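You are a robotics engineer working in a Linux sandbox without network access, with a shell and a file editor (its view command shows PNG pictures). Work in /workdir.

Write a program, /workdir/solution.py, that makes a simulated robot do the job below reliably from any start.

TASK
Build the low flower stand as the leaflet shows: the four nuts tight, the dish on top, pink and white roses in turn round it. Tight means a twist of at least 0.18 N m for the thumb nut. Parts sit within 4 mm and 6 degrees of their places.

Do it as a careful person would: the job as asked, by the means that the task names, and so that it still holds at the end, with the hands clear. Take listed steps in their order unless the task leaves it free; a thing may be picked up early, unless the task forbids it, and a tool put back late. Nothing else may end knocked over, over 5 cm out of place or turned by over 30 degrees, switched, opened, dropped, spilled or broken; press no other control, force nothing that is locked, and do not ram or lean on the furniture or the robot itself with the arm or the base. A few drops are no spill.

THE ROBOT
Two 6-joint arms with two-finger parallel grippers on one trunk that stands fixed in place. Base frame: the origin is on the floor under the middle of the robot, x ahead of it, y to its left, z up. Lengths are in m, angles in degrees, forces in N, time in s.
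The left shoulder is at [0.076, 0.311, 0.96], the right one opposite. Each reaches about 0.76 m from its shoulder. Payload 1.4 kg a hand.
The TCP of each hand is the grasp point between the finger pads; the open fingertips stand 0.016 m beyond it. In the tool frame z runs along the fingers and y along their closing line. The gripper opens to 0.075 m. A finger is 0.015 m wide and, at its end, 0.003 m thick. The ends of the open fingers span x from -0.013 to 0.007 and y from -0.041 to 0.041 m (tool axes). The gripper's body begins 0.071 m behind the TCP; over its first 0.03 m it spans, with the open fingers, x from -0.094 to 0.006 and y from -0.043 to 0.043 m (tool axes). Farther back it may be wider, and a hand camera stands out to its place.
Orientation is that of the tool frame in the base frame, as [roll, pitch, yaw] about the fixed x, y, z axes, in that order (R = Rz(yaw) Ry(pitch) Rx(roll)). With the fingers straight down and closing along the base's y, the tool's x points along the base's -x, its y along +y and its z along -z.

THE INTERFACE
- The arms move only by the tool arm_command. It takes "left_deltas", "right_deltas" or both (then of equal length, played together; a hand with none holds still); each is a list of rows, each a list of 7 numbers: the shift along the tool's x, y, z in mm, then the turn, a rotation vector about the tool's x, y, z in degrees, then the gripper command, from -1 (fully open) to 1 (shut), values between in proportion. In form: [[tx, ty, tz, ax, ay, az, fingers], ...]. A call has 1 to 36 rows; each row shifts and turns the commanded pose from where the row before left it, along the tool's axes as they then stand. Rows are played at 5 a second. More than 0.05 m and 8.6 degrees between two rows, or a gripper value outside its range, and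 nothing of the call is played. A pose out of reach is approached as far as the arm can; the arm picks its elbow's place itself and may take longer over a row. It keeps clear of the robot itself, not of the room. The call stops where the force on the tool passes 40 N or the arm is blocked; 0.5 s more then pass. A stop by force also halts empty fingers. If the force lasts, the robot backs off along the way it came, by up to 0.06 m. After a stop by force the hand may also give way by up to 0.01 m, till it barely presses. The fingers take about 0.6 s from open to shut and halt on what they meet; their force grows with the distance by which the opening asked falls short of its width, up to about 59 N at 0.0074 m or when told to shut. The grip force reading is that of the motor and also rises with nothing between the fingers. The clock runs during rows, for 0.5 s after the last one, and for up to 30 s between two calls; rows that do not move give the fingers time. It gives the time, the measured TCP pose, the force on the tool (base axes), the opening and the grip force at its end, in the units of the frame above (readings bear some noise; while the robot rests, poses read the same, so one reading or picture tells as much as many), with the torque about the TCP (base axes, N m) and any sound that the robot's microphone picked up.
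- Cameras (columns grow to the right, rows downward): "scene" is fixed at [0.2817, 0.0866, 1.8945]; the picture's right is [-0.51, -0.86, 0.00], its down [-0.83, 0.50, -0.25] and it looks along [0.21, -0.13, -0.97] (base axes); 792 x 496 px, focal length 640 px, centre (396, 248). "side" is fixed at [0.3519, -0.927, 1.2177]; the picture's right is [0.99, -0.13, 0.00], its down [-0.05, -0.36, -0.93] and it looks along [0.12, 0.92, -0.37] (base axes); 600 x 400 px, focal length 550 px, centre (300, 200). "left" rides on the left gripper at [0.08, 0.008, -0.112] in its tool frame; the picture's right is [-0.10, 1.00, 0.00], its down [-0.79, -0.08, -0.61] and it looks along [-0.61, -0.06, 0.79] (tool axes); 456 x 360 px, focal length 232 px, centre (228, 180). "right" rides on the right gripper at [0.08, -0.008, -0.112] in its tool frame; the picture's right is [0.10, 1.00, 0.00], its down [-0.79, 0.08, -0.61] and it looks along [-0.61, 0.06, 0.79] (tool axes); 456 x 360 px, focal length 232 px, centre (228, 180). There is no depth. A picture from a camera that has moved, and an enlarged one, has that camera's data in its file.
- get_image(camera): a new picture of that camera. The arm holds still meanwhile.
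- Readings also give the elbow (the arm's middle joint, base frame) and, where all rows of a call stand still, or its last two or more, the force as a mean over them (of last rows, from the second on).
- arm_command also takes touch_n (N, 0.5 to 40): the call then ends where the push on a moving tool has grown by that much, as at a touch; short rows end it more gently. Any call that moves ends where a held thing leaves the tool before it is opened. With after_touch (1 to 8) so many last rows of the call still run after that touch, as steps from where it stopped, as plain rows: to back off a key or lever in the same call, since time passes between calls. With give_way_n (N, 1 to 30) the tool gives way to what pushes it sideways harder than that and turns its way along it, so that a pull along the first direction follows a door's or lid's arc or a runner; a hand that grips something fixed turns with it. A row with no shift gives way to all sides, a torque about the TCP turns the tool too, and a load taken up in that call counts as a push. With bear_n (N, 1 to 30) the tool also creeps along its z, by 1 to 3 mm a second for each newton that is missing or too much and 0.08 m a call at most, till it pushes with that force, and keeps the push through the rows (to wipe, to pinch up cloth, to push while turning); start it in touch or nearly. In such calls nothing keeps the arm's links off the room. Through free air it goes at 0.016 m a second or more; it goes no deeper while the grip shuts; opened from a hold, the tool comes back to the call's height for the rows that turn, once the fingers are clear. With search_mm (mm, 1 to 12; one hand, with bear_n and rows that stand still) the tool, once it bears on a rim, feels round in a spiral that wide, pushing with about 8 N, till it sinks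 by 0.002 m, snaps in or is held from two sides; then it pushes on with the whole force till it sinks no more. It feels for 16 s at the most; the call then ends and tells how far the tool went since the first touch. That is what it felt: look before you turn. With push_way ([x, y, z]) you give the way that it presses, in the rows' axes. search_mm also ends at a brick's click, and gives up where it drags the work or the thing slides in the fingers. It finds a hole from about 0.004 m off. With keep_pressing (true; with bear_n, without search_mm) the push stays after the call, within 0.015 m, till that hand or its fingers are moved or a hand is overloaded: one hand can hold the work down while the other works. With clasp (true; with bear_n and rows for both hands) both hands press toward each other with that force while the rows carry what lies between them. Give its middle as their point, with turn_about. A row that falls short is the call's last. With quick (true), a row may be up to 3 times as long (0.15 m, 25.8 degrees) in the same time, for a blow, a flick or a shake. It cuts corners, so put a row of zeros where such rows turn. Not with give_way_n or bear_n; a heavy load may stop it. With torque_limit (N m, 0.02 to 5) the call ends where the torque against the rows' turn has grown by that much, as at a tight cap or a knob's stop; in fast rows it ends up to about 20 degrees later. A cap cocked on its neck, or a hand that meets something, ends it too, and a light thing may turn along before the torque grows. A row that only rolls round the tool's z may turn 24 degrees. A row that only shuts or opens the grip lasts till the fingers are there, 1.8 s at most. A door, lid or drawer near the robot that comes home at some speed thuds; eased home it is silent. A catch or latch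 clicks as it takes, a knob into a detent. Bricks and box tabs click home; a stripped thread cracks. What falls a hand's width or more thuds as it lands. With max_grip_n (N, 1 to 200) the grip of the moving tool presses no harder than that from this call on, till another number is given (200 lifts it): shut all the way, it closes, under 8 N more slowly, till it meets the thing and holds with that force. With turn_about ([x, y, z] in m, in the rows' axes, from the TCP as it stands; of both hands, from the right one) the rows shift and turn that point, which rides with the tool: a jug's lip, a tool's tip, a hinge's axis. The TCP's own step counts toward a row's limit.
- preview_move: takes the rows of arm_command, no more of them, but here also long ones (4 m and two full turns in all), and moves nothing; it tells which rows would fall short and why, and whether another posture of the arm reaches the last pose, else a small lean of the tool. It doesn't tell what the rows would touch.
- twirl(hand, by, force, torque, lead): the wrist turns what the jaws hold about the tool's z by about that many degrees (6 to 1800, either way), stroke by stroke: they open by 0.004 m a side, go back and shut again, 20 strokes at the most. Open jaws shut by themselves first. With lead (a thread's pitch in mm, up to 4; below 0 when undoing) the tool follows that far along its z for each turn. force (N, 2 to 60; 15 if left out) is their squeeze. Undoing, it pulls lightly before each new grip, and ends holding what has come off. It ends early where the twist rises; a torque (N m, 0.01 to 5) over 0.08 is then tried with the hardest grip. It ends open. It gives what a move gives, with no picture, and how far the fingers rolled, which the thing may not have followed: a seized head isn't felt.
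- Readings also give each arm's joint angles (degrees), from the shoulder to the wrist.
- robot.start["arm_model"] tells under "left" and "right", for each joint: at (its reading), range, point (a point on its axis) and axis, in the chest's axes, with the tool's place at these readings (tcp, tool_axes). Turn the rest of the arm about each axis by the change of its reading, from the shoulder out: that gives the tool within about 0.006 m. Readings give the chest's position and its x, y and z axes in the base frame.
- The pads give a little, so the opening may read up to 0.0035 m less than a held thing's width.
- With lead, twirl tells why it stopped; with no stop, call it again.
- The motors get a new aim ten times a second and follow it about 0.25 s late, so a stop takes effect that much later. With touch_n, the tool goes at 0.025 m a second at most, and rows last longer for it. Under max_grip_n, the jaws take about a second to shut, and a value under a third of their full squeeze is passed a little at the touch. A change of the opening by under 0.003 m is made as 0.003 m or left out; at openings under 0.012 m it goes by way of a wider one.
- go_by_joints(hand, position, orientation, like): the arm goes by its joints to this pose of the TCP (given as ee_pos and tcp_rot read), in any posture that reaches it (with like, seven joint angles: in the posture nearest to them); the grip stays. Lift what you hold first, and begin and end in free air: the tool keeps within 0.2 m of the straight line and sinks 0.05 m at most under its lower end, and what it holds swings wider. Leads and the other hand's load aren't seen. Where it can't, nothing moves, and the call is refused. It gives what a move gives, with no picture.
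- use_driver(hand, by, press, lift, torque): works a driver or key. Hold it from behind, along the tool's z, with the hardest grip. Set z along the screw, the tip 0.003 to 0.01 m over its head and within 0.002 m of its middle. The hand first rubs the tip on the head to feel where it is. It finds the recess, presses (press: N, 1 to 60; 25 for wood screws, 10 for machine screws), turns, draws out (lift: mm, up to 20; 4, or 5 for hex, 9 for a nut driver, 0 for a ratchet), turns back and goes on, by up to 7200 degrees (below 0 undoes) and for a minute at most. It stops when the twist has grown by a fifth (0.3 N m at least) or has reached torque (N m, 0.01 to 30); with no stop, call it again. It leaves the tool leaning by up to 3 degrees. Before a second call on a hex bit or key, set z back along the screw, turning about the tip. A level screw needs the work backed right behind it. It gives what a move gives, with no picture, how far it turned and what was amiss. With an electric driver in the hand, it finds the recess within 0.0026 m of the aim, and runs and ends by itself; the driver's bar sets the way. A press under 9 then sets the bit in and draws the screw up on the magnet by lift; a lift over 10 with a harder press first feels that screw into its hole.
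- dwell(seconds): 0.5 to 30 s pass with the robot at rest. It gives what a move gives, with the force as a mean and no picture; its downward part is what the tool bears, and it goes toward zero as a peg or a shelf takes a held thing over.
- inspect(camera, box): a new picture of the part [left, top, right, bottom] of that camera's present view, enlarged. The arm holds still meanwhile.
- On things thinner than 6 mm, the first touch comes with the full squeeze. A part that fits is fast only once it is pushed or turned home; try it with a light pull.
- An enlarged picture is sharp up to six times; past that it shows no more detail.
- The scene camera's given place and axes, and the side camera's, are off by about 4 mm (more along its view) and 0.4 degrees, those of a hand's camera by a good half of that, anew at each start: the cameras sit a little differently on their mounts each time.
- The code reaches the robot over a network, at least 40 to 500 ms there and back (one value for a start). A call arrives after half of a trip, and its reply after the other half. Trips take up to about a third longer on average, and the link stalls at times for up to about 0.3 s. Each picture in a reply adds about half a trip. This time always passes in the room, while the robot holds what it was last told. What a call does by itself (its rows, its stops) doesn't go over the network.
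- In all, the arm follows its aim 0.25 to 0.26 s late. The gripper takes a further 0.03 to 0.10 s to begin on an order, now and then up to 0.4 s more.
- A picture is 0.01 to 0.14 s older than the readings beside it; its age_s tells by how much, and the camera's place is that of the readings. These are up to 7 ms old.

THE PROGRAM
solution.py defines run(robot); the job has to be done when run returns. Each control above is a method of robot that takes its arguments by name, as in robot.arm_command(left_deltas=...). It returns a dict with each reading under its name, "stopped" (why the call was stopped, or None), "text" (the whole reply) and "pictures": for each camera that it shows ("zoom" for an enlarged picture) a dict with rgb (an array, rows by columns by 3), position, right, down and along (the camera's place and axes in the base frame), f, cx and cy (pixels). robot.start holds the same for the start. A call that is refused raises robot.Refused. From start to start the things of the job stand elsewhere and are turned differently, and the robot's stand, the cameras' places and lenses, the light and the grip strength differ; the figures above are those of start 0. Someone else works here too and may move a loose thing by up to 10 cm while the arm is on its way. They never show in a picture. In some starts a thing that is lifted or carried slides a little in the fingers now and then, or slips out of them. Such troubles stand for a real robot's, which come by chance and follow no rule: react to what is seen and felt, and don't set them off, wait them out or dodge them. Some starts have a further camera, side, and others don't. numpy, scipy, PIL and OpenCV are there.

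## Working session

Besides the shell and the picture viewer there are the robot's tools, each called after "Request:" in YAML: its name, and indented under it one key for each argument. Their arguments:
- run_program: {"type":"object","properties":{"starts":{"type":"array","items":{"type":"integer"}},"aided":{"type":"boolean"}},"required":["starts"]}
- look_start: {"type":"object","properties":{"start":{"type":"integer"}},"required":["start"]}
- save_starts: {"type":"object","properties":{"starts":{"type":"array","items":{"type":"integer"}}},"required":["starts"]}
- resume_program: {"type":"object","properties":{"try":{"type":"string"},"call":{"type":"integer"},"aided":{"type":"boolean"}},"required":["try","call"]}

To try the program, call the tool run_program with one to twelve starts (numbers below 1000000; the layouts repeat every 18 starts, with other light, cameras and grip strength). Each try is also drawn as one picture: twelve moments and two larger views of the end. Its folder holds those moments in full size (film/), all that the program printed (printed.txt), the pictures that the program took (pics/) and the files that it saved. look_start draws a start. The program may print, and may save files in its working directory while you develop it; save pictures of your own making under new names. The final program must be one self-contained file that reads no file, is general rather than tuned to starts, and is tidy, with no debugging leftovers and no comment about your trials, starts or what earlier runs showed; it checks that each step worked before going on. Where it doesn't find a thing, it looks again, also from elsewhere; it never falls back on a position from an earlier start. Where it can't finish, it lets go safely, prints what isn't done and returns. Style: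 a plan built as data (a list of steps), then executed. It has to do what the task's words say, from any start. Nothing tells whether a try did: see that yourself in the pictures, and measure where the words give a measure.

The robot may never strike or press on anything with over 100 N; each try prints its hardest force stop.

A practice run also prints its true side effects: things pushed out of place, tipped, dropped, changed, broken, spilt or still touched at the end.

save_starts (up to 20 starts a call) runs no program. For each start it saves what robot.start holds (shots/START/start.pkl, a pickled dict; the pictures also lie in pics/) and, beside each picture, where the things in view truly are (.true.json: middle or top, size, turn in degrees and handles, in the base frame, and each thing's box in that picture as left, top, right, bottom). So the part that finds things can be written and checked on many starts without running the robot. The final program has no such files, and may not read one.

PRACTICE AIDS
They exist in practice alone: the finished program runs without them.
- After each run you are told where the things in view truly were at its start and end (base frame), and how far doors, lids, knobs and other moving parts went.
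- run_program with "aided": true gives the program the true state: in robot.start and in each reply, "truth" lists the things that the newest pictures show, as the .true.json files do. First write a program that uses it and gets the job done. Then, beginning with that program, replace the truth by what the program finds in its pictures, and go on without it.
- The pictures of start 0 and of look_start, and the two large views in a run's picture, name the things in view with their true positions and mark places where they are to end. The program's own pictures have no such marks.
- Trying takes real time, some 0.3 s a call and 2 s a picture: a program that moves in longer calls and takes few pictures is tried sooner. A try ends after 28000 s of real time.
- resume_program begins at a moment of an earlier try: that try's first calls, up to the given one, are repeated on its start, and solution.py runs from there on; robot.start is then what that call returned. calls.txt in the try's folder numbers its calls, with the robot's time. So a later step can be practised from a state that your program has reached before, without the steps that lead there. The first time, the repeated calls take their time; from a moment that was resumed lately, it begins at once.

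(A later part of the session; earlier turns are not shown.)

```bash
cd /workdir/runs/014_start0; tail -n +38 log.txt | grep -v 'route\|lock\|glide miss' | cut -c1-170 | head -120
```

```text
[31] shut 0.0114 36.6 [ 0.86 -0.08  1.27  0.01 -0.17 -0.05]
[32] lift miss [-1.14  0.38 -1.45  0.1   0.18  0.  ] 0.0114
[33]   !! arm_command None {'left hand out of reach, approached as far as the arm can': 'row 28 (row 28: joint 4 at its end (1 is at the shoulder); short by 0.005 m and 5
[34] watch 0.08 1.67 [ 0.56 -0.12  0.89]
[37] look [('post', [(0, 0), (0, 0)], array([-0.,  0.,  0.,  0., -0.,  0.]))]
[37] first [ 249.63 -128.77   10.52  -18.68   21.81  -35.42]
[39]    settle [ 248.13 -130.54   -0.6   -18.32   21.56  -35.64]
[40]    settle [ 245.9  -129.16   -1.98  -18.18   22.1   -35.76]
[41]    settle [ 251.51 -133.51    1.9   -18.2    20.6   -35.5 ]
[42]    settle [ 252.42 -133.84    2.86  -18.26   20.44  -35.72]
[45] look [('post', [(0, 0), (0, 0)], array([ 0.,  0.,  0., -0., -0., -0.]))]
[45] hover [ 252.01 -134.02    3.27  -18.15   20.52  -35.5 ] [ 0.5  1.6 -1.2  1.3  0.7  0.9]
[45]    settle [ 252.01 -134.02    3.27  -18.15   20.52  -35.5 ]
[46]    settle [ 252.61 -134.17    3.16  -18.3    20.43  -35.54]
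[47]    settle [ 252.65 -134.21    3.03  -18.27   20.32  -35.63]
[48]    settle [ 252.9  -135.02    2.93  -18.36   20.26  -35.75]
[51] look [('post', [(0, 0), (0, 0)], array([ 0., -0.,  0., -0.,  0., -0.]))]
[51] hover [ 253.69 -135.9     3.03  -18.54   20.16  -35.61] [ 0.5  1.6 -1.2  1.3  0.7  0.9]
[51]    settle [ 253.69 -135.9     3.03  -18.54   20.16  -35.61]
[52]    settle [ 254.03 -135.39    3.4   -18.4    20.14  -35.49]
[53]    settle [ 252.77 -134.8     3.46  -18.32   20.41  -35.64]
[54]    settle [ 252.93 -135.03    3.76  -18.33   20.39  -35.73]
[57] look [('post', [(0, 0), (0, 0)], array([-0.,  0.,  0., -0., -0., -0.]))]
[57] hover [ 254.2  -134.96    5.19  -18.27   20.21  -35.55] [ 0.5  1.6 -1.2  1.3  0.7  0.9]
[57]    settle [ 254.2  -134.96    5.19  -18.27   20.21  -35.55]
[58]    settle [ 254.56 -134.87    5.28  -18.28   20.19  -35.65]
[59]    settle [ 254.98 -135.45    4.36  -18.5    20.31  -35.5 ]
[60]    settle [ 255.2  -135.51    3.63  -18.5    20.19  -35.41]
[63] look [('post', [(0, 0), (0, 0)], array([ 0.,  0., -0., -0.,  0., -0.]))]
[63] hover [ 254.81 -135.49    3.73  -18.47   20.2   -35.59] [ 0.5  1.6 -1.2  1.3  0.7  0.9]
[63]    settle [ 254.81 -135.49    3.73  -18.47   20.2   -35.59]
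[64]    settle [ 254.47 -136.24    4.13  -18.49   20.19  -35.69]
[65]    settle [ 255.06 -135.25    4.19  -18.36   20.15  -35.66]
[66]    settle [ 254.96 -136.04    4.39  -18.43   20.1   -35.68]
[69] look [('post', [(0, 0), (0, 0)], array([ 0.,  0.,  0.,  0., -0., -0.]))]
[69] hover [ 255.7  -135.25    3.64  -18.39   20.    -35.78] [ 0.5  1.6 -1.2  1.3  0.7  0.9]
[69]    settle [ 255.7  -135.25    3.64  -18.39   20.    -35.78]
[70]    settle [ 255.39 -136.55    4.93  -18.41   20.24  -35.67]
[71]    settle [ 255.17 -135.57    2.89  -18.28   20.19  -35.65]
[72]    settle [ 255.44 -135.99    3.22  -18.35   20.26  -35.75]
[75] look [('post', [(0, 0), (0, 0)], array([ 0., -0.,  0., -0., -0.,  0.]))]
[75] hover [ 254.99 -135.69    3.73  -18.26   20.33  -35.63] [ 0.5  1.6 -1.2  1.3  0.7  0.9]
[78] down [-255.38  139.29   -0.81   18.05  -20.02   35.52] [-1.9   0.6  -1.1   0.02 -0.03 -0.02]
[79] shiver [-252.01  136.87   -0.73   17.76  -20.63   35.88] [-0.4   0.2   0.5   0.    0.03  0.02]
[81]    settle [ 257.58 -137.4     0.99  -18.02   20.    -35.79]
[82]    settle [ 253.88 -135.32   -0.48  -17.76   20.6   -35.98]
[83]    settle [ 254.21 -135.3     0.05  -17.81   20.69  -35.98]
[84]    settle [ 254.45 -135.13   -0.29  -17.78   20.58  -36.07]
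[87] look [('post', [(0, 0), (0, 0)], array([-0., -0.,  0.,  0., -0.,  0.]))]
[87] hover [ 254.25 -134.75   -0.29  -17.7    20.63  -36.05] [ 0.5  1.6 -1.2  1.3  0.7  0.9]
[87]    settle [ 254.25 -134.75   -0.29  -17.7    20.63  -36.05]
[88]    settle [ 255.15 -135.82    0.56  -17.94   20.62  -35.92]
[89]    settle [ 255.68 -135.26   -0.28  -17.94   20.5   -35.83]
[90]    settle [ 257.08 -137.42    1.79  -18.12   20.28  -35.89]
[93] look [('post', [(0, 0), (0, 0)], array([-0., -0.,  0.,  0., -0.,  0.]))]
[93] hover [ 256.54 -135.7     0.98  -17.91   20.4   -35.93] [ 0.5  1.6 -1.2  1.3  0.7  0.9]
[93]    settle [ 256.54 -135.7     0.98  -17.91   20.4   -35.93]
[94]    settle [ 257.11 -136.21    1.35  -17.97   20.25  -35.77]
[95]    settle [ 257.09 -136.45    2.18  -17.97   20.37  -35.85]
[96]    settle [ 256.99 -136.45    1.59  -17.97   20.37  -35.85]
[99] look [('post', [(0, 0), (0, 0)], array([ 0.,  0., -0.,  0.,  0.,  0.]))]
[99] hover [ 257.04 -135.76    1.18  -17.98   20.35  -35.95] [ 0.5  1.6 -1.2  1.3  0.7  0.9]
[99]    settle [ 257.04 -135.76    1.18  -17.98   20.35  -35.95]
[100]    settle [ 256.9  -136.23    1.98  -17.93   20.38  -36.03]
[101]    settle [ 257.85 -136.13    1.08  -18.05   20.3   -35.97]
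[102]    settle [ 257.34 -136.06    0.78  -17.98   20.35  -35.95]
[105] look [('post', [(0, 0), (0, 0)], array([ 0., -0., -0., -0., -0.,  0.]))]
[105] hover [ 257.45 -135.98    0.78  -17.91   20.39  -35.93] [ 0.5  1.6 -1.2  1.3  0.7  0.9]
[105]    settle [ 257.45 -135.98    0.78  -17.91   20.39  -35.93]
[106]    settle [ 258.2  -136.22    1.08  -17.96   20.37  -35.85]
[107]    settle [ 257.88 -136.83    0.55  -17.99   20.24  -35.86]
[108]    settle [ 257.96 -136.08    1.18  -17.91   20.39  -35.93]
[111] look [('post', [(0, 0), (0, 0)], array([ 0.,  0.,  0., -0., -0.,  0.]))]
[111] hover [ 258.26 -136.35    0.68  -17.98   20.35  -35.95] [ 0.5  1.6 -1.2  1.3  0.7  0.9]
[111]    settle [ 258.26 -136.35    0.68  -17.98   20.35  -35.95]
[112]    settle [ 258.16 -136.58    1.48  -17.91   20.4   -35.93]
[113]    settle [ 259.09 -136.6     0.45  -17.99   20.24  -35.86]
[114]    settle [ 258.2  -136.97   -0.59  -17.85   20.54  -36.09]
[117] look [('post', [(0, 0), (0, 0)], array([ 0.,  0.,  0.,  0., -0.,  0.]))]
[117] hover [ 259.18 -137.1     0.28  -17.83   20.44  -35.91] [ 0.5  1.6 -1.2  1.3  0.7  0.9]
[120] down [-257.8   139.56    1.23   17.78  -20.39   35.81] [-3.5   1.2  -0.9   0.04 -0.06  0.  ]
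[121] shiver [-255.25  137.79    1.98   17.51  -20.76   36.1 ] [ 0.9   0.1  -0.8   0.    0.01  0.03]
[123]    settle [ 260.83 -137.77   -1.    -17.69   19.94  -36.11]
[124]    settle [ 257.72 -135.93   -2.19  -17.51   20.73  -36.2 ]
[125]    settle [ 258.16 -135.7    -2.03  -17.44   20.66  -36.09]
[126]    settle [ 258.39 -136.07   -2.46  -17.45   20.54  -36.01]
[129] look [('post', [(0, 0), (0, 0)], array([ 0.,  0.,  0.,  0., -0., -0.]))]
[129] hover [ 258.41 -136.9    -1.33  -17.61   20.55  -36.23] [ 0.5  1.6 -1.2  1.3  0.7  0.9]
[129]    settle [ 258.41 -136.9    -1.33  -17.61   20.55  -36.23]
[130]    settle [ 258.62 -137.92    0.37  -17.61   20.56  -36.23]
[131]    settle [ 258.32 -136.55   -1.13  -17.46   20.64  -36.19]
[132]    settle [ 259.66 -136.87   -0.36  -17.54   20.48  -36.13]
[135] look [('post', [(0, 0), (0, 0)], array([ 0.,  0., -0., -0.,  0., -0.]))]
[135] hover [ 258.41 -136.62   -2.23  -17.54   20.6   -36.21] [ 0.5  1.6 -1.2  1.3  0.7  0.9]
[135]    settle [ 258.41 -136.62   -2.23  -17.54   20.6   -36.21]
[136]    settle [ 259.51 -135.9    -1.57  -17.48   20.51  -36.21]
[137]    settle [ 260.06 -136.94   -0.66  -17.61   20.44  -36.15]
[138]    settle [ 259.76 -136.97   -0.86  -17.54   20.48  -36.13]
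[141] look [('post', [(0, 0), (0, 0)], array([ 0., -0.,  0., -0.,  0.,  0.]))]
[141] hover [ 259.98 -137.36   -1.32  -17.59   20.57  -36.13] [ 0.5  1.6 -1.2  1.3  0.7  0.9]
[141]    settle [ 259.98 -137.36   -1.32  -17.59   20.57  -36.13]
[142]    settle [ 260.76 -137.51   -1.16  -17.69   20.39  -36.17]
[143]    settle [ 260.32 -137.26   -2.36  -17.63   20.42  -36.25]
[144]    settle [ 260.41 -137.12   -0.5   -17.43   20.42  -36.2 ]
[147] look [('post', [(0, 0), (0, 0)], array([-0., -0.,  0.,  0., -0., -0.]))]
[147] hover [ 260.23 -137.11   -1.37  -17.48   20.51  -36.21] [ 0.5  1.6 -1.2  1.3  0.7  0.9]
[147]    settle [ 260.23 -137.11   -1.37  -17.48   20.51  -36.21]
[148]    settle [ 260.42 -137.18   -1.67  -17.56   20.47  -36.23]
[149]    settle [ 260.23 -136.91   -1.97  -17.48   20.51  -36.21]
[150]    settle [ 260.62 -137.14   -2.1   -17.36   20.47  -36.19]
[153] look [('post', [(0, 0), (0, 0)], array([ 0., -0., -0., -0.,  0., -0.]))]
[153] hover [ 260.41 -136.96   -2.63  -17.4    20.67  -36.27] [ 0.5  1.6 -1.2  1.3  0.7  0.9]
[153]    settle [ 260.41 -136.96   -2.63  -17.4    20.67  -36.27]
[154]    settle [ 260.74 -137.02   -2.36  -17.41   20.55  -36.19]
[155]    settle [ 261.04 -137.12   -1.87  -17.41   20.55  -36.19]
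[156]    settle [ 261.3  -137.44   -2.07  -17.43   20.54  -36.29]
[159] look [('post', [(0, 0), (0, 0)], array([ 0., -0.,  0., -0.,  0.,  0.]))]
[159] hover [ 261.09 -136.77   -3.4   -17.3    20.49  -36.27] [ 0.5  1.6 -1.2  1.3  0.7  0.9]
[163] down [-261.15  140.46    3.98   17.05  -20.33   36.04] [-2.4   1.4  -0.5   0.01 -0.04  0.03]
[164] shiver [-257.25  139.08    4.03   16.82  -21.02   36.5 ] [ 0.    0.5  -0.5   0.02 -0.01 -0.01]
```

```bash
cd /workdir; ls; wc -l dev/*.py; cat mk.sh; cat dev/geo.py dev/chain.py
```

```text
dev
mk.sh
mont.py
pics
runs
shots
solution.py
start0
  176 dev/arm.py
   79 dev/chain.py
   78 dev/dbg.py
   58 dev/dims.py
   13 dev/e1.py
   40 dev/e2.py
   31 dev/e3.py
   72 dev/find.py
   86 dev/geo.py
   85 dev/parts.py
  221 dev/room.py
  334 dev/vis.py
  105 dev/work.py
 1378 total
#!/bin/bash
cd /workdir/dev; cat geo.py vis.py chain.py parts.py find.py arm.py room.py dbg.py "$@" > ../solution.py
import collections
import copy
import functools
import itertools
import math

import cv2
import numpy as np
from scipy.linalg import block_diag
from scipy.spatial import ConvexHull
from scipy.spatial.transform import Rotation

MM = 0.001
DEG = math.pi / 180
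UP = np.array([0.0, 0.0, 1.0])


# ---------------------------------------------------------------- poses

def rot(vector):
    return cv2.Rodrigues(np.asarray(vector, float))[0]


def rotvec(R):
    sine = np.array([R[2, 1] - R[1, 2], R[0, 2] - R[2, 0], R[1, 0] - R[0, 1]]) / 2
    size, cosine = math.sqrt(sine @ sine), (R[0, 0] + R[1, 1] + R[2, 2] - 1) / 2
    if cosine < -0.9:
        return Rotation.from_matrix(R).as_rotvec()
    return sine * (math.atan2(size, cosine) / size if size > 1e-9 else 1.0)


def pose(R, p):
    T = np.eye(4)
    T[:3, :3], T[:3, 3] = R, p
    return T


def upright(p, yaw=0.0):
    return pose(rot(UP * yaw), p)


def inv(T):
    return pose(T[:3, :3].T, -T[:3, :3].T @ T[:3, 3])


def apply(T, points):
    return np.asarray(points, float) @ T[:3, :3].T + T[:3, 3]


def shifted(T, step):
    return pose(T[:3, :3], T[:3, 3] + step)


def nudged(T, twist):
    """T shifted by twist[:3] and turned about its own origin by twist[3:], in base axes."""
    return pose(rot(twist[3:]) @ T[:3, :3], T[:3, 3] + twist[:3])


def twist_to(A, B):
    return np.concatenate([B[:3, 3] - A[:3, 3], rotvec(B[:3, :3] @ A[:3, :3].T)])


def yaw_of(T):
    return math.atan2(T[1, 0], T[0, 0])


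def lean_of(T):
    return math.acos(min(1.0, T[2, 2]))


def wrap(angle, period=2 * math.pi):
    return (angle + period / 2) % period - period / 2


def norm(v):
    return np.linalg.norm(v, axis=-1)


def unit(v):
    return v / np.maximum(norm(v), 1e-12)[..., None]


def heading(angle):
    return np.array([math.cos(angle), math.sin(angle), 0.0])


# ---------------------------------------------------------------- kinematics

JOINTS = [0, 1, 3, 4, 5, 6]
AXES = np.eye(3)[[2, 1, 1, 1, 2, 0]]
STRAIGHT = np.array([0, 0, 90, 0, 90, 0]) * DEG


def hand(azimuth, tilt, p):
    """A tool pose whose fingers close level and lean by tilt from straight down toward azimuth."""
    return pose(rot(UP * azimuth) @ rot([0, -tilt, 0]) @ np.diag([-1.0, 1.0, -1.0]), p)


def turned(axis, angle):
    c, s = math.cos(angle), math.sin(angle)
    if axis[2]:
        return np.array([[c, -s, 0], [s, c, 0], [0, 0, 1]])
    if axis[1]:
        return np.array([[c, 0, s], [0, 1, 0], [-s, 0, c]])
    return np.array([[1, 0, 0], [0, c, -s], [0, s, c]])


class Chain:
    """An arm's links. Angles count from the posture with the forearm and the fingers straight ahead."""

    def __init__(self, model, chest):
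        points, axes = np.array(model["point"])[JOINTS] + chest, unit(np.array(model["axis"])[JOINTS])
        T = np.eye(4)
        for i, change in enumerate(STRAIGHT - np.array(model["at"])[JOINTS] * DEG):
            R = rot(axes[i] * change)
            joint = pose(R, points[i] - R @ points[i])
            points[i], axes[i] = apply(T, points[i]), T[:3, :3] @ axes[i]
            T = T @ joint
        tcp = apply(T, np.array(model["tcp"]) + chest)
        self.signs = np.round((axes * AXES).sum(1))
        self.limits = np.sort((np.array(model["range"])[JOINTS] * DEG - STRAIGHT[:, None]) * self.signs[:, None])
        points[0, 2], points[:, 1], points[4, 2] = points[1, 2], points[0, 1], points[5, 2]
        points[5] = points[4]
        self.origin = points[0]
        self.links = np.diff(np.vstack([points, tcp]), axis=0)
        self.ahead = hand(0, math.pi / 2, np.zeros(3))[:3, :3]

    def frames(self, q):
        """The joints' places followed by the TCP, the joints' axes, and the tool's axes."""
        R, points, axes = np.eye(3), [self.origin], []
        for axis, angle, link in zip(AXES, q, self.links):
            R = R @ turned(axis, angle)
            axes.append(R @ axis)
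            points.append(points[-1] + R @ link)
        return np.array(points), np.array(axes), R @ self.ahead

    def tool(self, q):
        points, _, R = self.frames(q)
        return pose(R, points[-1])

    def jacobian(self, q, point=None):
        points, axes, _ = self.frames(q)
        return np.vstack([np.cross(axes, (points[-1] if point is None else point) - points[:-1]).T, axes.T])

    def angles(self, T):
        """The elbow-up joint angles for a tool pose; the elbow is straight if it lies too far."""
        R = T[:3, :3] @ self.ahead.T
        wrist = T[:3, 3] - R @ self.links[5] - self.origin
        swing = math.atan2(wrist[1], wrist[0])
        R = turned(AXES[0], -swing) @ R
        pitch, yaw = math.atan2(-R[2, 0], R[0, 0]), math.asin(max(-1, min(1, R[1, 0])))
        reach = (complex(math.hypot(wrist[0], wrist[1]) - self.links[0, 0], -wrist[2])
                 - complex(self.links[3, 0], -self.links[3, 2]) * complex(math.cos(pitch), math.sin(pitch)))
        upper, fore = (complex(link[0], -link[2]) for link in self.links[1:3])
        cosine = (abs(reach) ** 2 - abs(upper) ** 2 - abs(fore) ** 2) / (2 * abs(upper * fore))
        elbow = math.acos(max(-1, min(1, cosine))) - np.angle(fore / upper)
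        shoulder = np.angle(reach / (upper + fore * complex(math.cos(elbow), math.sin(elbow))))
        return np.array([swing, shoulder, elbow, wrap(pitch - shoulder - elbow), yaw, math.atan2(-R[1, 2], R[1, 1])])

    def leeway(self, q):
        """The least angle between a joint and its end, or between the elbow and its stretched state."""
        stretched = -math.atan2(self.links[2, 0], self.links[2, 2])
        return min((q - self.limits[:, 0]).min(), (self.limits[:, 1] - q).min(), (q[2] - stretched - 14 * DEG) / 2)
```

```bash
cd /workdir; cat dev/arm.py dev/room.py
```

```text
# ---------------------------------------------------------------- an arm

STIFFNESS = np.array([75.0, 75.0, 75.0, 10.0, 10.0, 10.0])
FRICTION = np.array([0.25, 0.8, 0.6, 0.65, 0.35, 0.45]) * DEG
SHIVER = FRICTION * [1, 1, -1, 1, -1, 1]
LINK_WEIGHTS = [14.0, 10.0, 4.5, 4.0, 6.0]
WIDE = 75 * MM
WANDER = doubt(1.0, 0.15)


class Trouble(Exception):
    """A step did not work."""


class Arm:
    """Moves one arm, and learns from pictures how far its hand lies from where the motors put it."""

    def __init__(self, robot, side):
        self.robot, self.side, self.sign = robot, side, 1 if side == "left" else -1
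        self.chain = Chain(robot.start["arm_model"][side], np.array(robot.start["chest position"]))
        # joint offsets, sag of three joints for each N m, shift of the shoulder, wander of the hand
        self.errors = np.zeros(18)
        self.doubt = block_diag(np.diag(np.array([0.7, 1, 1, 2.5, 2, 2.5, 0.08, 0.15, 0.4]) * DEG) ** 2,
                                np.eye(3) * (7 * MM) ** 2, WANDER)
        self.hand = Body(side + " hand", None, np.eye(4), margin=1 * MM)
        self.links = Body(side + " arm", None, np.eye(4), margin=8 * MM)
        self.held, self.load, self.trim, self.q, self.fingers = None, 0.0, np.zeros(6), None, -1.0
        self.note(robot.start)
        mount = inv(self.reading) @ camera_pose(robot.start["pictures"][side])
        self.camera = Body(side, None, self.hand.T @ mount, self.hand)
        self.aim, self.in_step = self.q, False
        self.draw_links()

    def note(self, reply):
        """Take in the readings of a reply."""
        self.reading = pose(Rotation.from_euler("xyz", reply[self.side + "_tcp_rot"], degrees=True).as_matrix(),
                            reply[self.side + "_ee_pos"])
        q = self.chain.angles(self.reading)
        keep = np.ones(18)
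        keep[12:] = 0.97 * math.exp(-norm(q - self.q) / 0.3) if self.q is not None else 0
        self.errors *= keep
        self.doubt *= np.outer(keep, keep)
        self.doubt[12:, 12:] += (1 - keep[-1] ** 2) * WANDER
        self.q, self.opening = q, reply[self.side + "_opening"]
        self.wrench = np.concatenate([reply[self.side + "_contact_force"], reply[self.side + "_ft_torque"]])
        self.hand.shape, self.hand.T = gripper_shape(round(self.opening / MM)), self.pose_at(q)

    def balls(self, q):
        """Middles and radii of balls that cover the links and the camera, in the base frame."""
        (_, shoulder, elbow, pitch, wrist, _, tcp), axes, R = self.chain.frames(q + self.errors[:6])
        eye, strut = self.camera.seat[:3, 3] - 12 * MM * self.camera.seat[:3, 2], np.array([-0.02, 0, -0.121])
        rows = [(shoulder + s * (elbow - shoulder), 0.05) for s in (0.2, 0.4, 0.6, 0.8, 1)]
        rows += [(elbow + s * (pitch - elbow), 0.05) for s in (0.2, 0.4, 0.6, 0.8, 1)]
        rows += [(wrist, 0.04), (wrist + 0.06 * axes[4], 0.045), (wrist + 0.045 * R[:, 2], 0.04), (tcp + R @ eye, 0.016)]
        rows += [(tcp + R @ (strut + s * (eye - strut)), 0.008) for s in np.linspace(0, 0.85, 7)]
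        return np.array([p for p, _ in rows]) + self.errors[9:12], np.array([r for _, r in rows])

    def draw_links(self):
        self.links.shape = Shape()
        for middle, radius in zip(*self.balls(self.q)):
            self.links.shape.ball(middle, radius)

    def burden(self, q):
        """The torques that gravity puts on the shoulder, elbow and wrist."""
        points, axes, _ = self.chain.frames(q)
        middles = np.vstack([(points[1:4] + points[2:5]) / 2, points[4], (points[5] + points[6]) / 2, points[6]])
        weights = np.array(LINK_WEIGHTS + [self.load])
        return np.array([weights[j - 1:] @ (middles[j - 1:] - points[j]) @ np.cross(axes[j], UP) for j in (1, 2, 3)])

    def pose_at(self, q):
        """Where the hand truly is when the motors read q."""
        q = q + self.errors[:6] + np.pad(self.errors[6:9] * self.burden(q), (1, 2))
        return nudged(shifted(self.chain.tool(q), self.errors[9:12]), self.errors[12:])

    def solve(self, T):
        """The readings at which the hand truly is at T."""
        q = self.chain.angles(nudged(shifted(T, -self.errors[9:12]), -self.errors[12:])) - self.errors[:6]
        return q - np.pad(self.errors[6:9] * self.burden(q), (1, 2))

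    def sway(self):
        """How the hand's pose changes with the errors."""
        J = self.chain.jacobian(self.q + self.errors[:6])
        return np.hstack([J, J[:, 1:4] * self.burden(self.q), np.eye(6)[:, :3], np.eye(6)])

    def hand_doubt(self):
        return self.sway() @ self.doubt @ self.sway().T

    def learn(self):
        """Take over the pose and the doubt that a fit has given the hand."""
        before = self.hand_doubt()
        gain = self.doubt @ self.sway().T @ np.linalg.inv(before)
        self.errors += gain @ twist_to(self.pose_at(self.q), self.hand.T)
        self.doubt -= gain @ (before - self.hand.doubt) @ gain.T
        self.doubt[12:, 12:] += doubt(0.3, 0.06)
        self.hand.T = self.pose_at(self.q)
        self.draw_links()

    def offset(self, q, force=(0, 0, 0)):
        """How far past q the motors must aim to bear the load and to push with that force."""
        return self.trim + self.chain.jacobian(q)[:3].T @ (self.load * UP + force) / STIFFNESS

    def play(self, aims, **options):
        """Send the motors through these aims. Returns why the call was stopped, if it was."""
        rows, here = [], self.chain.tool(self.aim)
        for aim in aims:
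            steps = twist_to(here, self.chain.tool(aim))
            n = int(max(norm(steps[:3]) / 0.042, norm(steps[3:]) / (7.5 * DEG))) + 1
            for k in range(1, n + 1):
                there = self.chain.tool(self.aim + (aim - self.aim) * k / n)
                step, here = inv(here) @ there, there
                rows.append([*(step[:3, 3] / MM).tolist(), *(rotvec(step[:3, :3]) / DEG).tolist(), self.fingers])
            self.aim = aim
        for first in range(0, len(rows), 36):
            self.reply = self.robot.arm_command(**{self.side + "_deltas": rows[first:first + 36]}, **options)
            self.note(self.reply)
            self.draw_links()
            if self.reply["stopped"]:
                self.aim, self.in_step = self.q, False
                return self.reply["stopped"]
        return None

    def get_in_step(self):
        """Rows are relative, so after a stop the motors' aim is set anew to a known one."""
        if not self.in_step:
            aim = self.q + self.offset(self.q)
            T = self.chain.tool(aim)
            self.note(self.robot.go_by_joints(hand=self.side, position=T[:3, 3].tolist(), orientation=Rotation.from_matrix(
                T[:3, :3]).as_euler("xyz", degrees=True).tolist()))
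            self.aim, self.in_step = aim, True

    def follow(self, path, pace=0.03, force=(0, 0, 0), **options):
        """Go along joint poses, easing in and out, at up to pace m a row and ahead of the friction."""
        path = np.array(path)
        tools = [self.chain.tool(q) for q in path]
        steps = np.array([twist_to(a, b) for a, b in zip(tools, tools[1:])])
        lengths = np.cumsum(np.concatenate([[0], np.hypot(norm(steps[:, :3]), 0.25 * norm(steps[:, 3:])) + 1e-9]))
        n = int(1.25 * lengths[-1] / pace) + 2
        s = np.linspace(0, 1, n + 1)
        s = (s - 0.09 * np.sin(2 * math.pi * s)) * lengths[-1]
        qs = np.column_stack([np.interp(s, lengths, path[:, j]) for j in range(6)])
        ahead = FRICTION * np.tanh(np.diff(qs, axis=0) * min(n, 6) / (0.25 * DEG))
        return self.play([q + self.offset(q, force) + lead for q, lead in zip(qs[1:], ahead)], **options)

    def line(self, start, end):
        steps = twist_to(start, end)
        n = int(norm(steps[:3]) / 0.01 + norm(steps[3:]) / 0.05) + 2
        return [self.solve(nudged(start, s * steps)) for s in np.linspace(0, 1, n)]

    def glide(self, T, pace=0.008, **options):
        return self.follow(self.line(self.hand.T, T), pace, **options)

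    def shiver(self, q, force=(0, 0, 0), size=1.6, rows=12):
        """Come to rest at q by a dying shiver, which leaves no joint stuck far from its aim."""
        aim = q + self.offset(q, force)
        return self.play([aim + (-1) ** i * a * SHIVER for i, a in enumerate(np.linspace(size, 0.3, rows))] + [aim])

    def settle(self, T, within=1.0 * MM, tries=4, centre=np.eye(4)):
        """Bring the hand to T in free air."""
        q = self.solve(T)
        for _ in range(tries):
            miss = twist_to(self.hand.T @ centre, T @ centre)
            LOG('   settle', miss / U)
            if math.hypot(norm(miss[:2]), 0.5 * miss[2]) < within and norm(miss[3:]) < 0.7 * DEG:
                break
            self.shiver(q)
            self.trim = np.clip(self.trim + 0.5 * (q - self.q), -2 * FRICTION, 2 * FRICTION)

    def open_to(self, opening):
        self.fingers = float(np.clip(1 - 2 * opening / WIDE, -1, 1))
        self.play([self.aim], max_grip_n=200)

    def shut(self, force):
        self.fingers = 1.0
        self.play([self.aim] * 5, max_grip_n=force)


# ---------------------------------------------------------------- what stands where

ON_TABLE = doubt(5, 4, 0.01, 0.01)
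CONTENTS = {"post rack": ("post", POST_SLOTS), "rose rack": ("rose", ROSE_SLOTS)}


class Room:
    """The things on the table, as the cameras show them."""

    def __init__(self, robot):
        self.robot, self.things = robot, []
        self.arms = [Arm(robot, "left"), Arm(robot, "right")]
        self.scene = Body("scene", None, camera_pose(robot.start["pictures"]["scene"]))
        self.lenses = {camera: View(robot.start["pictures"][camera.name], camera)
                       for camera in [self.scene] + [arm.camera for arm in self.arms]}

    def named(self, name):
        return [thing for thing in self.things if thing.name == name]

    def other(self, arm):
        return self.arms[arm is self.arms[0]]

    def view(self, camera, points=None, border=12):
        """A new picture, enlarged to these points if there are any."""
        screens = [arm.hand for arm in self.arms] + [arm.links for arm in self.arms if arm.camera is not camera]
        if points is None:
            return View(self.robot.get_image(camera=camera.name)["pictures"][camera.name], camera, screens)
        lens = self.lenses[camera]
        pixels = np.clip(lens.project(np.array(points)), 0, lens.size)
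        half = lens.size / 2 * np.clip(((np.ptp(pixels, axis=0) + 2 * border) / lens.size).max(), 1 / 6, 1)
        middle = np.clip((pixels.min(0) + pixels.max(0)) / 2, half, lens.size - half)
        box = np.round(np.concatenate([middle - half, middle + half])).astype(int).tolist()
        return View(self.robot.inspect(camera=camera.name, box=box)["pictures"]["zoom"], camera, screens)

    def close_up(self, camera, things, border=12):
        return self.view(camera, np.vstack([apply(thing.T, thing.shape.surface) for thing in things]), border)

    def family(self, thing):
        return [body for body in self.things if thing in body.lineage()]

    def add(self, name):
        thing = Body(name, SHAPES[name], upright((0, 0, 0)))
        part, slots = CONTENTS.get(name, (None, []))
        self.things += [thing] + [Body(part, SHAPES[part], upright(slot), thing) for slot in slots]
        return thing

    def find(self, thing, view):
        """Look for a thing all over the table. Returns whether it was found."""
        family = self.family(thing)
        outlined = [body for body in family if body.name != "rose"]
        first, results = thing.T, []
        for score, thing.T in spot(view, thing.name, [body for body in self.things if body not in family]):
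            turns = (0,) if thing.name == "nut" else range(-20, 25, 5) if thing.name == "dish" else (-3, 0, 3)
            seen, found = seek(view, thing, ON_TABLE, outlined, self.things, 10 * MM * view.f / norm(thing.p - view.camera.p),
                               [thing.T @ upright((0, 0, 0), turn * DEG) for turn in turns], 2)
            results.append((score + found / (seen + 1) * (0.3 if thing.name == "nut" else 1), thing.T))
        score, T = max(results, key=lambda r: r[0], default=(0, None))
        LOG('find', thing.name, np.round([r[0] for r in results], 2))
        thing.T = T if score > (0.85 if thing.name == "nut" else 1.15) else first
        return thing.T is T

    def survey(self):
        """Find everything in the scene camera's picture, and that camera's height over the table with it."""
        view, given = self.view(self.scene), self.scene.p
        for name in ["dish", "base", "plate", "rose rack", "post rack"] + 4 * ["nut"]:
            if not self.find(self.add(name), view):
                raise Trouble(f"the {name} is not to be seen")
        loose = [thing for thing in self.things if not thing.holder]
        views = [self.close_up(self.scene, self.family(thing)) for thing in loose if thing.name != "nut"]
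        views.append(self.close_up(self.scene, self.named("nut")))
        free = {self.scene: doubt(4, 0.4, height=20), **{thing: ON_TABLE for thing in loose}}
        counts = fit(views, [thing for thing in self.things if thing.name != "rose"], self.things, free, (6, 4, 3, 2, 1.5, 1.2))
        LOG('survey', [(t.name, tally(counts, body=t)) for t in loose], (self.scene.p - given) / MM)
        SHOW('survey', views, self.things)
        for arm in self.arms:
            arm.errors[11] += (self.scene.p - given)[2] / 2

    def lock(self, arm, view):
        """Lay the things on their edges in a picture of the hand's camera by moving the hand."""
        covariance, eye = arm.hand_doubt(), arm.camera.T
        unsure = math.sqrt(np.trace(covariance[3:, 3:]))
        guesses = [eye @ upright(UP * step * MM, roll * DEG) @ inv(arm.camera.seat)
                   for roll in (0, -2, 2, -4, 4) for step in (0, -10, 10)] if unsure > 1.2 * DEG else None
        targets = [thing for thing in self.things if not any(a.hand in thing.lineage() for a in self.arms)]
        seen, found = seek(view, arm.hand, covariance, targets, self.things, view.f * (0.02 + 2 * unsure), guesses, 3)
        LOG('lock', arm.side, seen, found, twist_to(arm.pose_at(arm.q), arm.hand.T) / U)
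        if found < 20 or found < 0.35 * seen:
            arm.hand.T = arm.pose_at(arm.q)
            return False
        return True

    def fix(self, arm):
        """Find the hand from what its camera shows of the things. Returns whether that worked."""
        locked = self.lock(arm, self.view(arm.camera))
        if locked:
            arm.learn()
        return locked

    def look(self, arms, points, free):
        """Fit the hands and the free things to pictures of these points. Returns the edge counts."""
        views = [self.view(arm.camera, points) for arm in arms]
        first = {**{arm.hand: arm.hand.seat for arm in arms}, **{thing: thing.seat for thing in free}}
        hands = {arm.hand: arm.hand_doubt() for arm in arms}
        for arm, view in zip(arms, views):
            self.lock(arm, view)
        for thing, covariance in free.items():
            for view in views:
                seek(view, thing, covariance, self.family(thing), self.things, 4 * MM * view.f / norm(thing.p - view.camera.p))
        counts = fit(views, self.things, self.things, {**hands, **free}, (4, 3, 2, 1.5, 1.2, 1), first)
        LOG('look', [(t.name, [tally(counts, v, t) for v in views], twist_to(t.T @ inv(t.seat) @ first[t], t.T) / U) for t in free])
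        SHOW('look', views, self.things)
        for arm in arms:
            arm.learn()
        self.views = views
        return counts

    def find_fingers(self, arm):
        """Find how the camera sits on the hand from the outline of the open fingers."""
        fingers = Body("fingers", arm.hand.shape, arm.hand.T)
        view = self.view(arm.camera, apply(arm.hand.T, [(0, y, z) for y in (-0.05, 0.05) for z in (-0.03, 0.02)]))
        view.screens, first = [], arm.camera.seat
        guesses = [arm.camera.T @ upright(UP * step * MM) for step in (0, -3, 3, -6, 6)]
        seen, found = seek(view, arm.camera, doubt(2.5, 0.15), [fingers], [], 0.06 * view.f, guesses, 3)
        LOG('fingers', arm.side, seen, found, twist_to(first, arm.camera.seat) / U)
        SHOW('fingers', [view], [fingers], [])
        if found < 0.5 * seen:
            arm.camera.seat = first
        return found >= 0.5 * seen

    def clearance(self, arm, qs, opening, ignore=(), load=None, beyond=0.03, slack=False):
        """For each joint pose, how far the arm and its load keep from the table, the things and the other arm."""
        load = load or (arm.held and (arm.held, arm.held.seat))
        local = gripper_shape(round(opening / MM)).surface
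        if load:
            local = np.vstack([local, apply(load[1], load[0].shape.surface)])
        balls = [arm.balls(q) for q in qs]
        points = np.vstack([np.vstack([apply(arm.pose_at(q), local), middles]) for q, (middles, _) in zip(qs, balls)])
        radii = np.tile(np.concatenate([np.zeros(len(local)), balls[0][1]]), len(qs))
        if slack:
            radii[np.tile(np.pad(local[:, 2] > -0.012, (0, len(balls[0][1]))), len(qs))] = -8 * MM
        gap = points[:, 2] - TABLE - radii
        other = self.other(arm)
        for body in self.things + [other.hand, other.links]:
            if body not in ignore and arm.hand not in body.lineage() and not (load and body is load[0]):
                middle, radius = body.shape.bounds
                near = np.flatnonzero(norm(points - apply(body.T, middle)) < radius + radii + beyond)
                if len(near):
                    found = body.shape.clearance(apply(inv(body.T), points[near]), radii[near] + beyond) - radii[near]
                    gap[near] = np.minimum(gap[near], found - (0.01 if body in (other.hand, other.links) else 0))
        return np.minimum(gap.reshape(len(qs), -1).min(1), beyond)

    def route(self, arm, goal):
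        """Joint poses from the present one to the goal that keep clear of everything."""
        def leg(a, b):
            return list(np.linspace(a, b, int(np.abs(b - a).max() / (3.5 * DEG)) + 2))

        def clear(path):
            tips = np.array([arm.chain.tool(q)[:3, 3] for q in path])
            needed = np.minimum(0.025, np.minimum(*(end - 2 * MM + 0.25 * norm(tips - tips[i]) for end, i in zip(ends, (0, -1)))))
            return all(np.all(self.clearance(arm, path[i::4], arm.opening) >= needed[i::4]) for i in (2, 0, 1, 3) if path[i::4])

        def raised(q, height):
            T = arm.pose_at(q)
            way = [arm.solve(shifted(T, UP * z)) for z in np.linspace(0, height, int(height / 0.02) + 2)]
            return list(itertools.takewhile(lambda step: arm.chain.leeway(step) > 1 * DEG, way)) or [q]

        ends = self.clearance(arm, [arm.q, goal], arm.opening)
        low = min(arm.hand.p[2], arm.pose_at(goal)[2, 3])
        dice = np.random.default_rng(0)
        for attempt in range(60):
            level = low + [0, 0.04, 0.08, 0.12, 0.17, 0.23, 0.3][attempt % 7]
            up, down = (raised(q, max(level - arm.pose_at(q)[2, 3], 0.03 * (attempt > 0))) for q in (arm.q, goal))
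            via = (up[-1] + down[-1]) / 2 + (attempt >= 7) * dice.normal([0, -0.3, 0, 0, 0, 0], [0.25, 0.3, 0.3, 0.3, 0.2, 0.1])
            if arm.chain.leeway(via) > 0:
                path = up + leg(up[-1], via) + leg(via, down[-1]) + down[::-1]
                if clear(path):
                    LOG('route', arm.side, attempt, len(path), ends / MM)
                    return path
        raise Trouble(f"the {arm.side} arm finds no clear way")

    def travel(self, arm, T):
        arm.get_in_step()
        if arm.follow(self.route(arm, arm.solve(T))):
            raise Trouble(f"the {arm.side} arm met something on its way")

    def park(self, arm):
        T = hand(arm.sign * 50 * DEG, 70 * DEG, (0.27, arm.sign * 0.54, 1.1))
        if norm(twist_to(arm.hand.T, T)) > 0.1:
            self.travel(arm, T)

    def watch(self, arm, points):
        """Set the other arm where its camera shows the points from across the line of the arm's own."""
        helper, middle = self.other(arm), np.mean(points, axis=0)
        own = unit(middle - arm.camera.p)

        def merit(eye):
            lens = Body("", None, eye)
            view = copy.copy(self.lenses[helper.camera])
            view.camera, view.screens = lens, [arm.hand, arm.links, Body("", helper.hand.shape, eye @ inv(helper.camera.seat))]
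            sight = middle - lens.p
            near = points - 0.015 * unit(sight)
            return view.shows(near, self.things, 25).mean() + 1 - abs(own @ unit(sight)) - 1.2 * norm(sight)

        options = []
        for bearing, rise, far, turn in itertools.product(range(-180, 180, 15), (12, 22, 32), (0.24, 0.32), (0, -25, 25)):
            T = hand((bearing + turn) * DEG, (70 - rise) * DEG, np.zeros(3))
            eye = middle + far * (math.sin(rise * DEG) * UP - math.cos(rise * DEG) * heading(bearing * DEG))
            T = shifted(T, eye - (T @ helper.camera.seat)[:3, 3])
            if helper.chain.leeway(helper.chain.angles(T)) > 8 * DEG:
                options.append((merit(T @ helper.camera.seat), T))
        now = merit(helper.camera.T) if self.clearance(helper, [helper.q], helper.opening)[0] > 0.02 else -9
        for value, T in sorted(options, key=lambda option: -option[0]):
            if value < now + 0.2:
                break
            if self.clearance(helper, [helper.solve(T)], helper.opening, beyond=0.04)[0] > 0.035:
                LOG('watch', round(now, 2), round(value, 2), T[:3, 3])
                self.travel(helper, T)
                break
        return helper
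```

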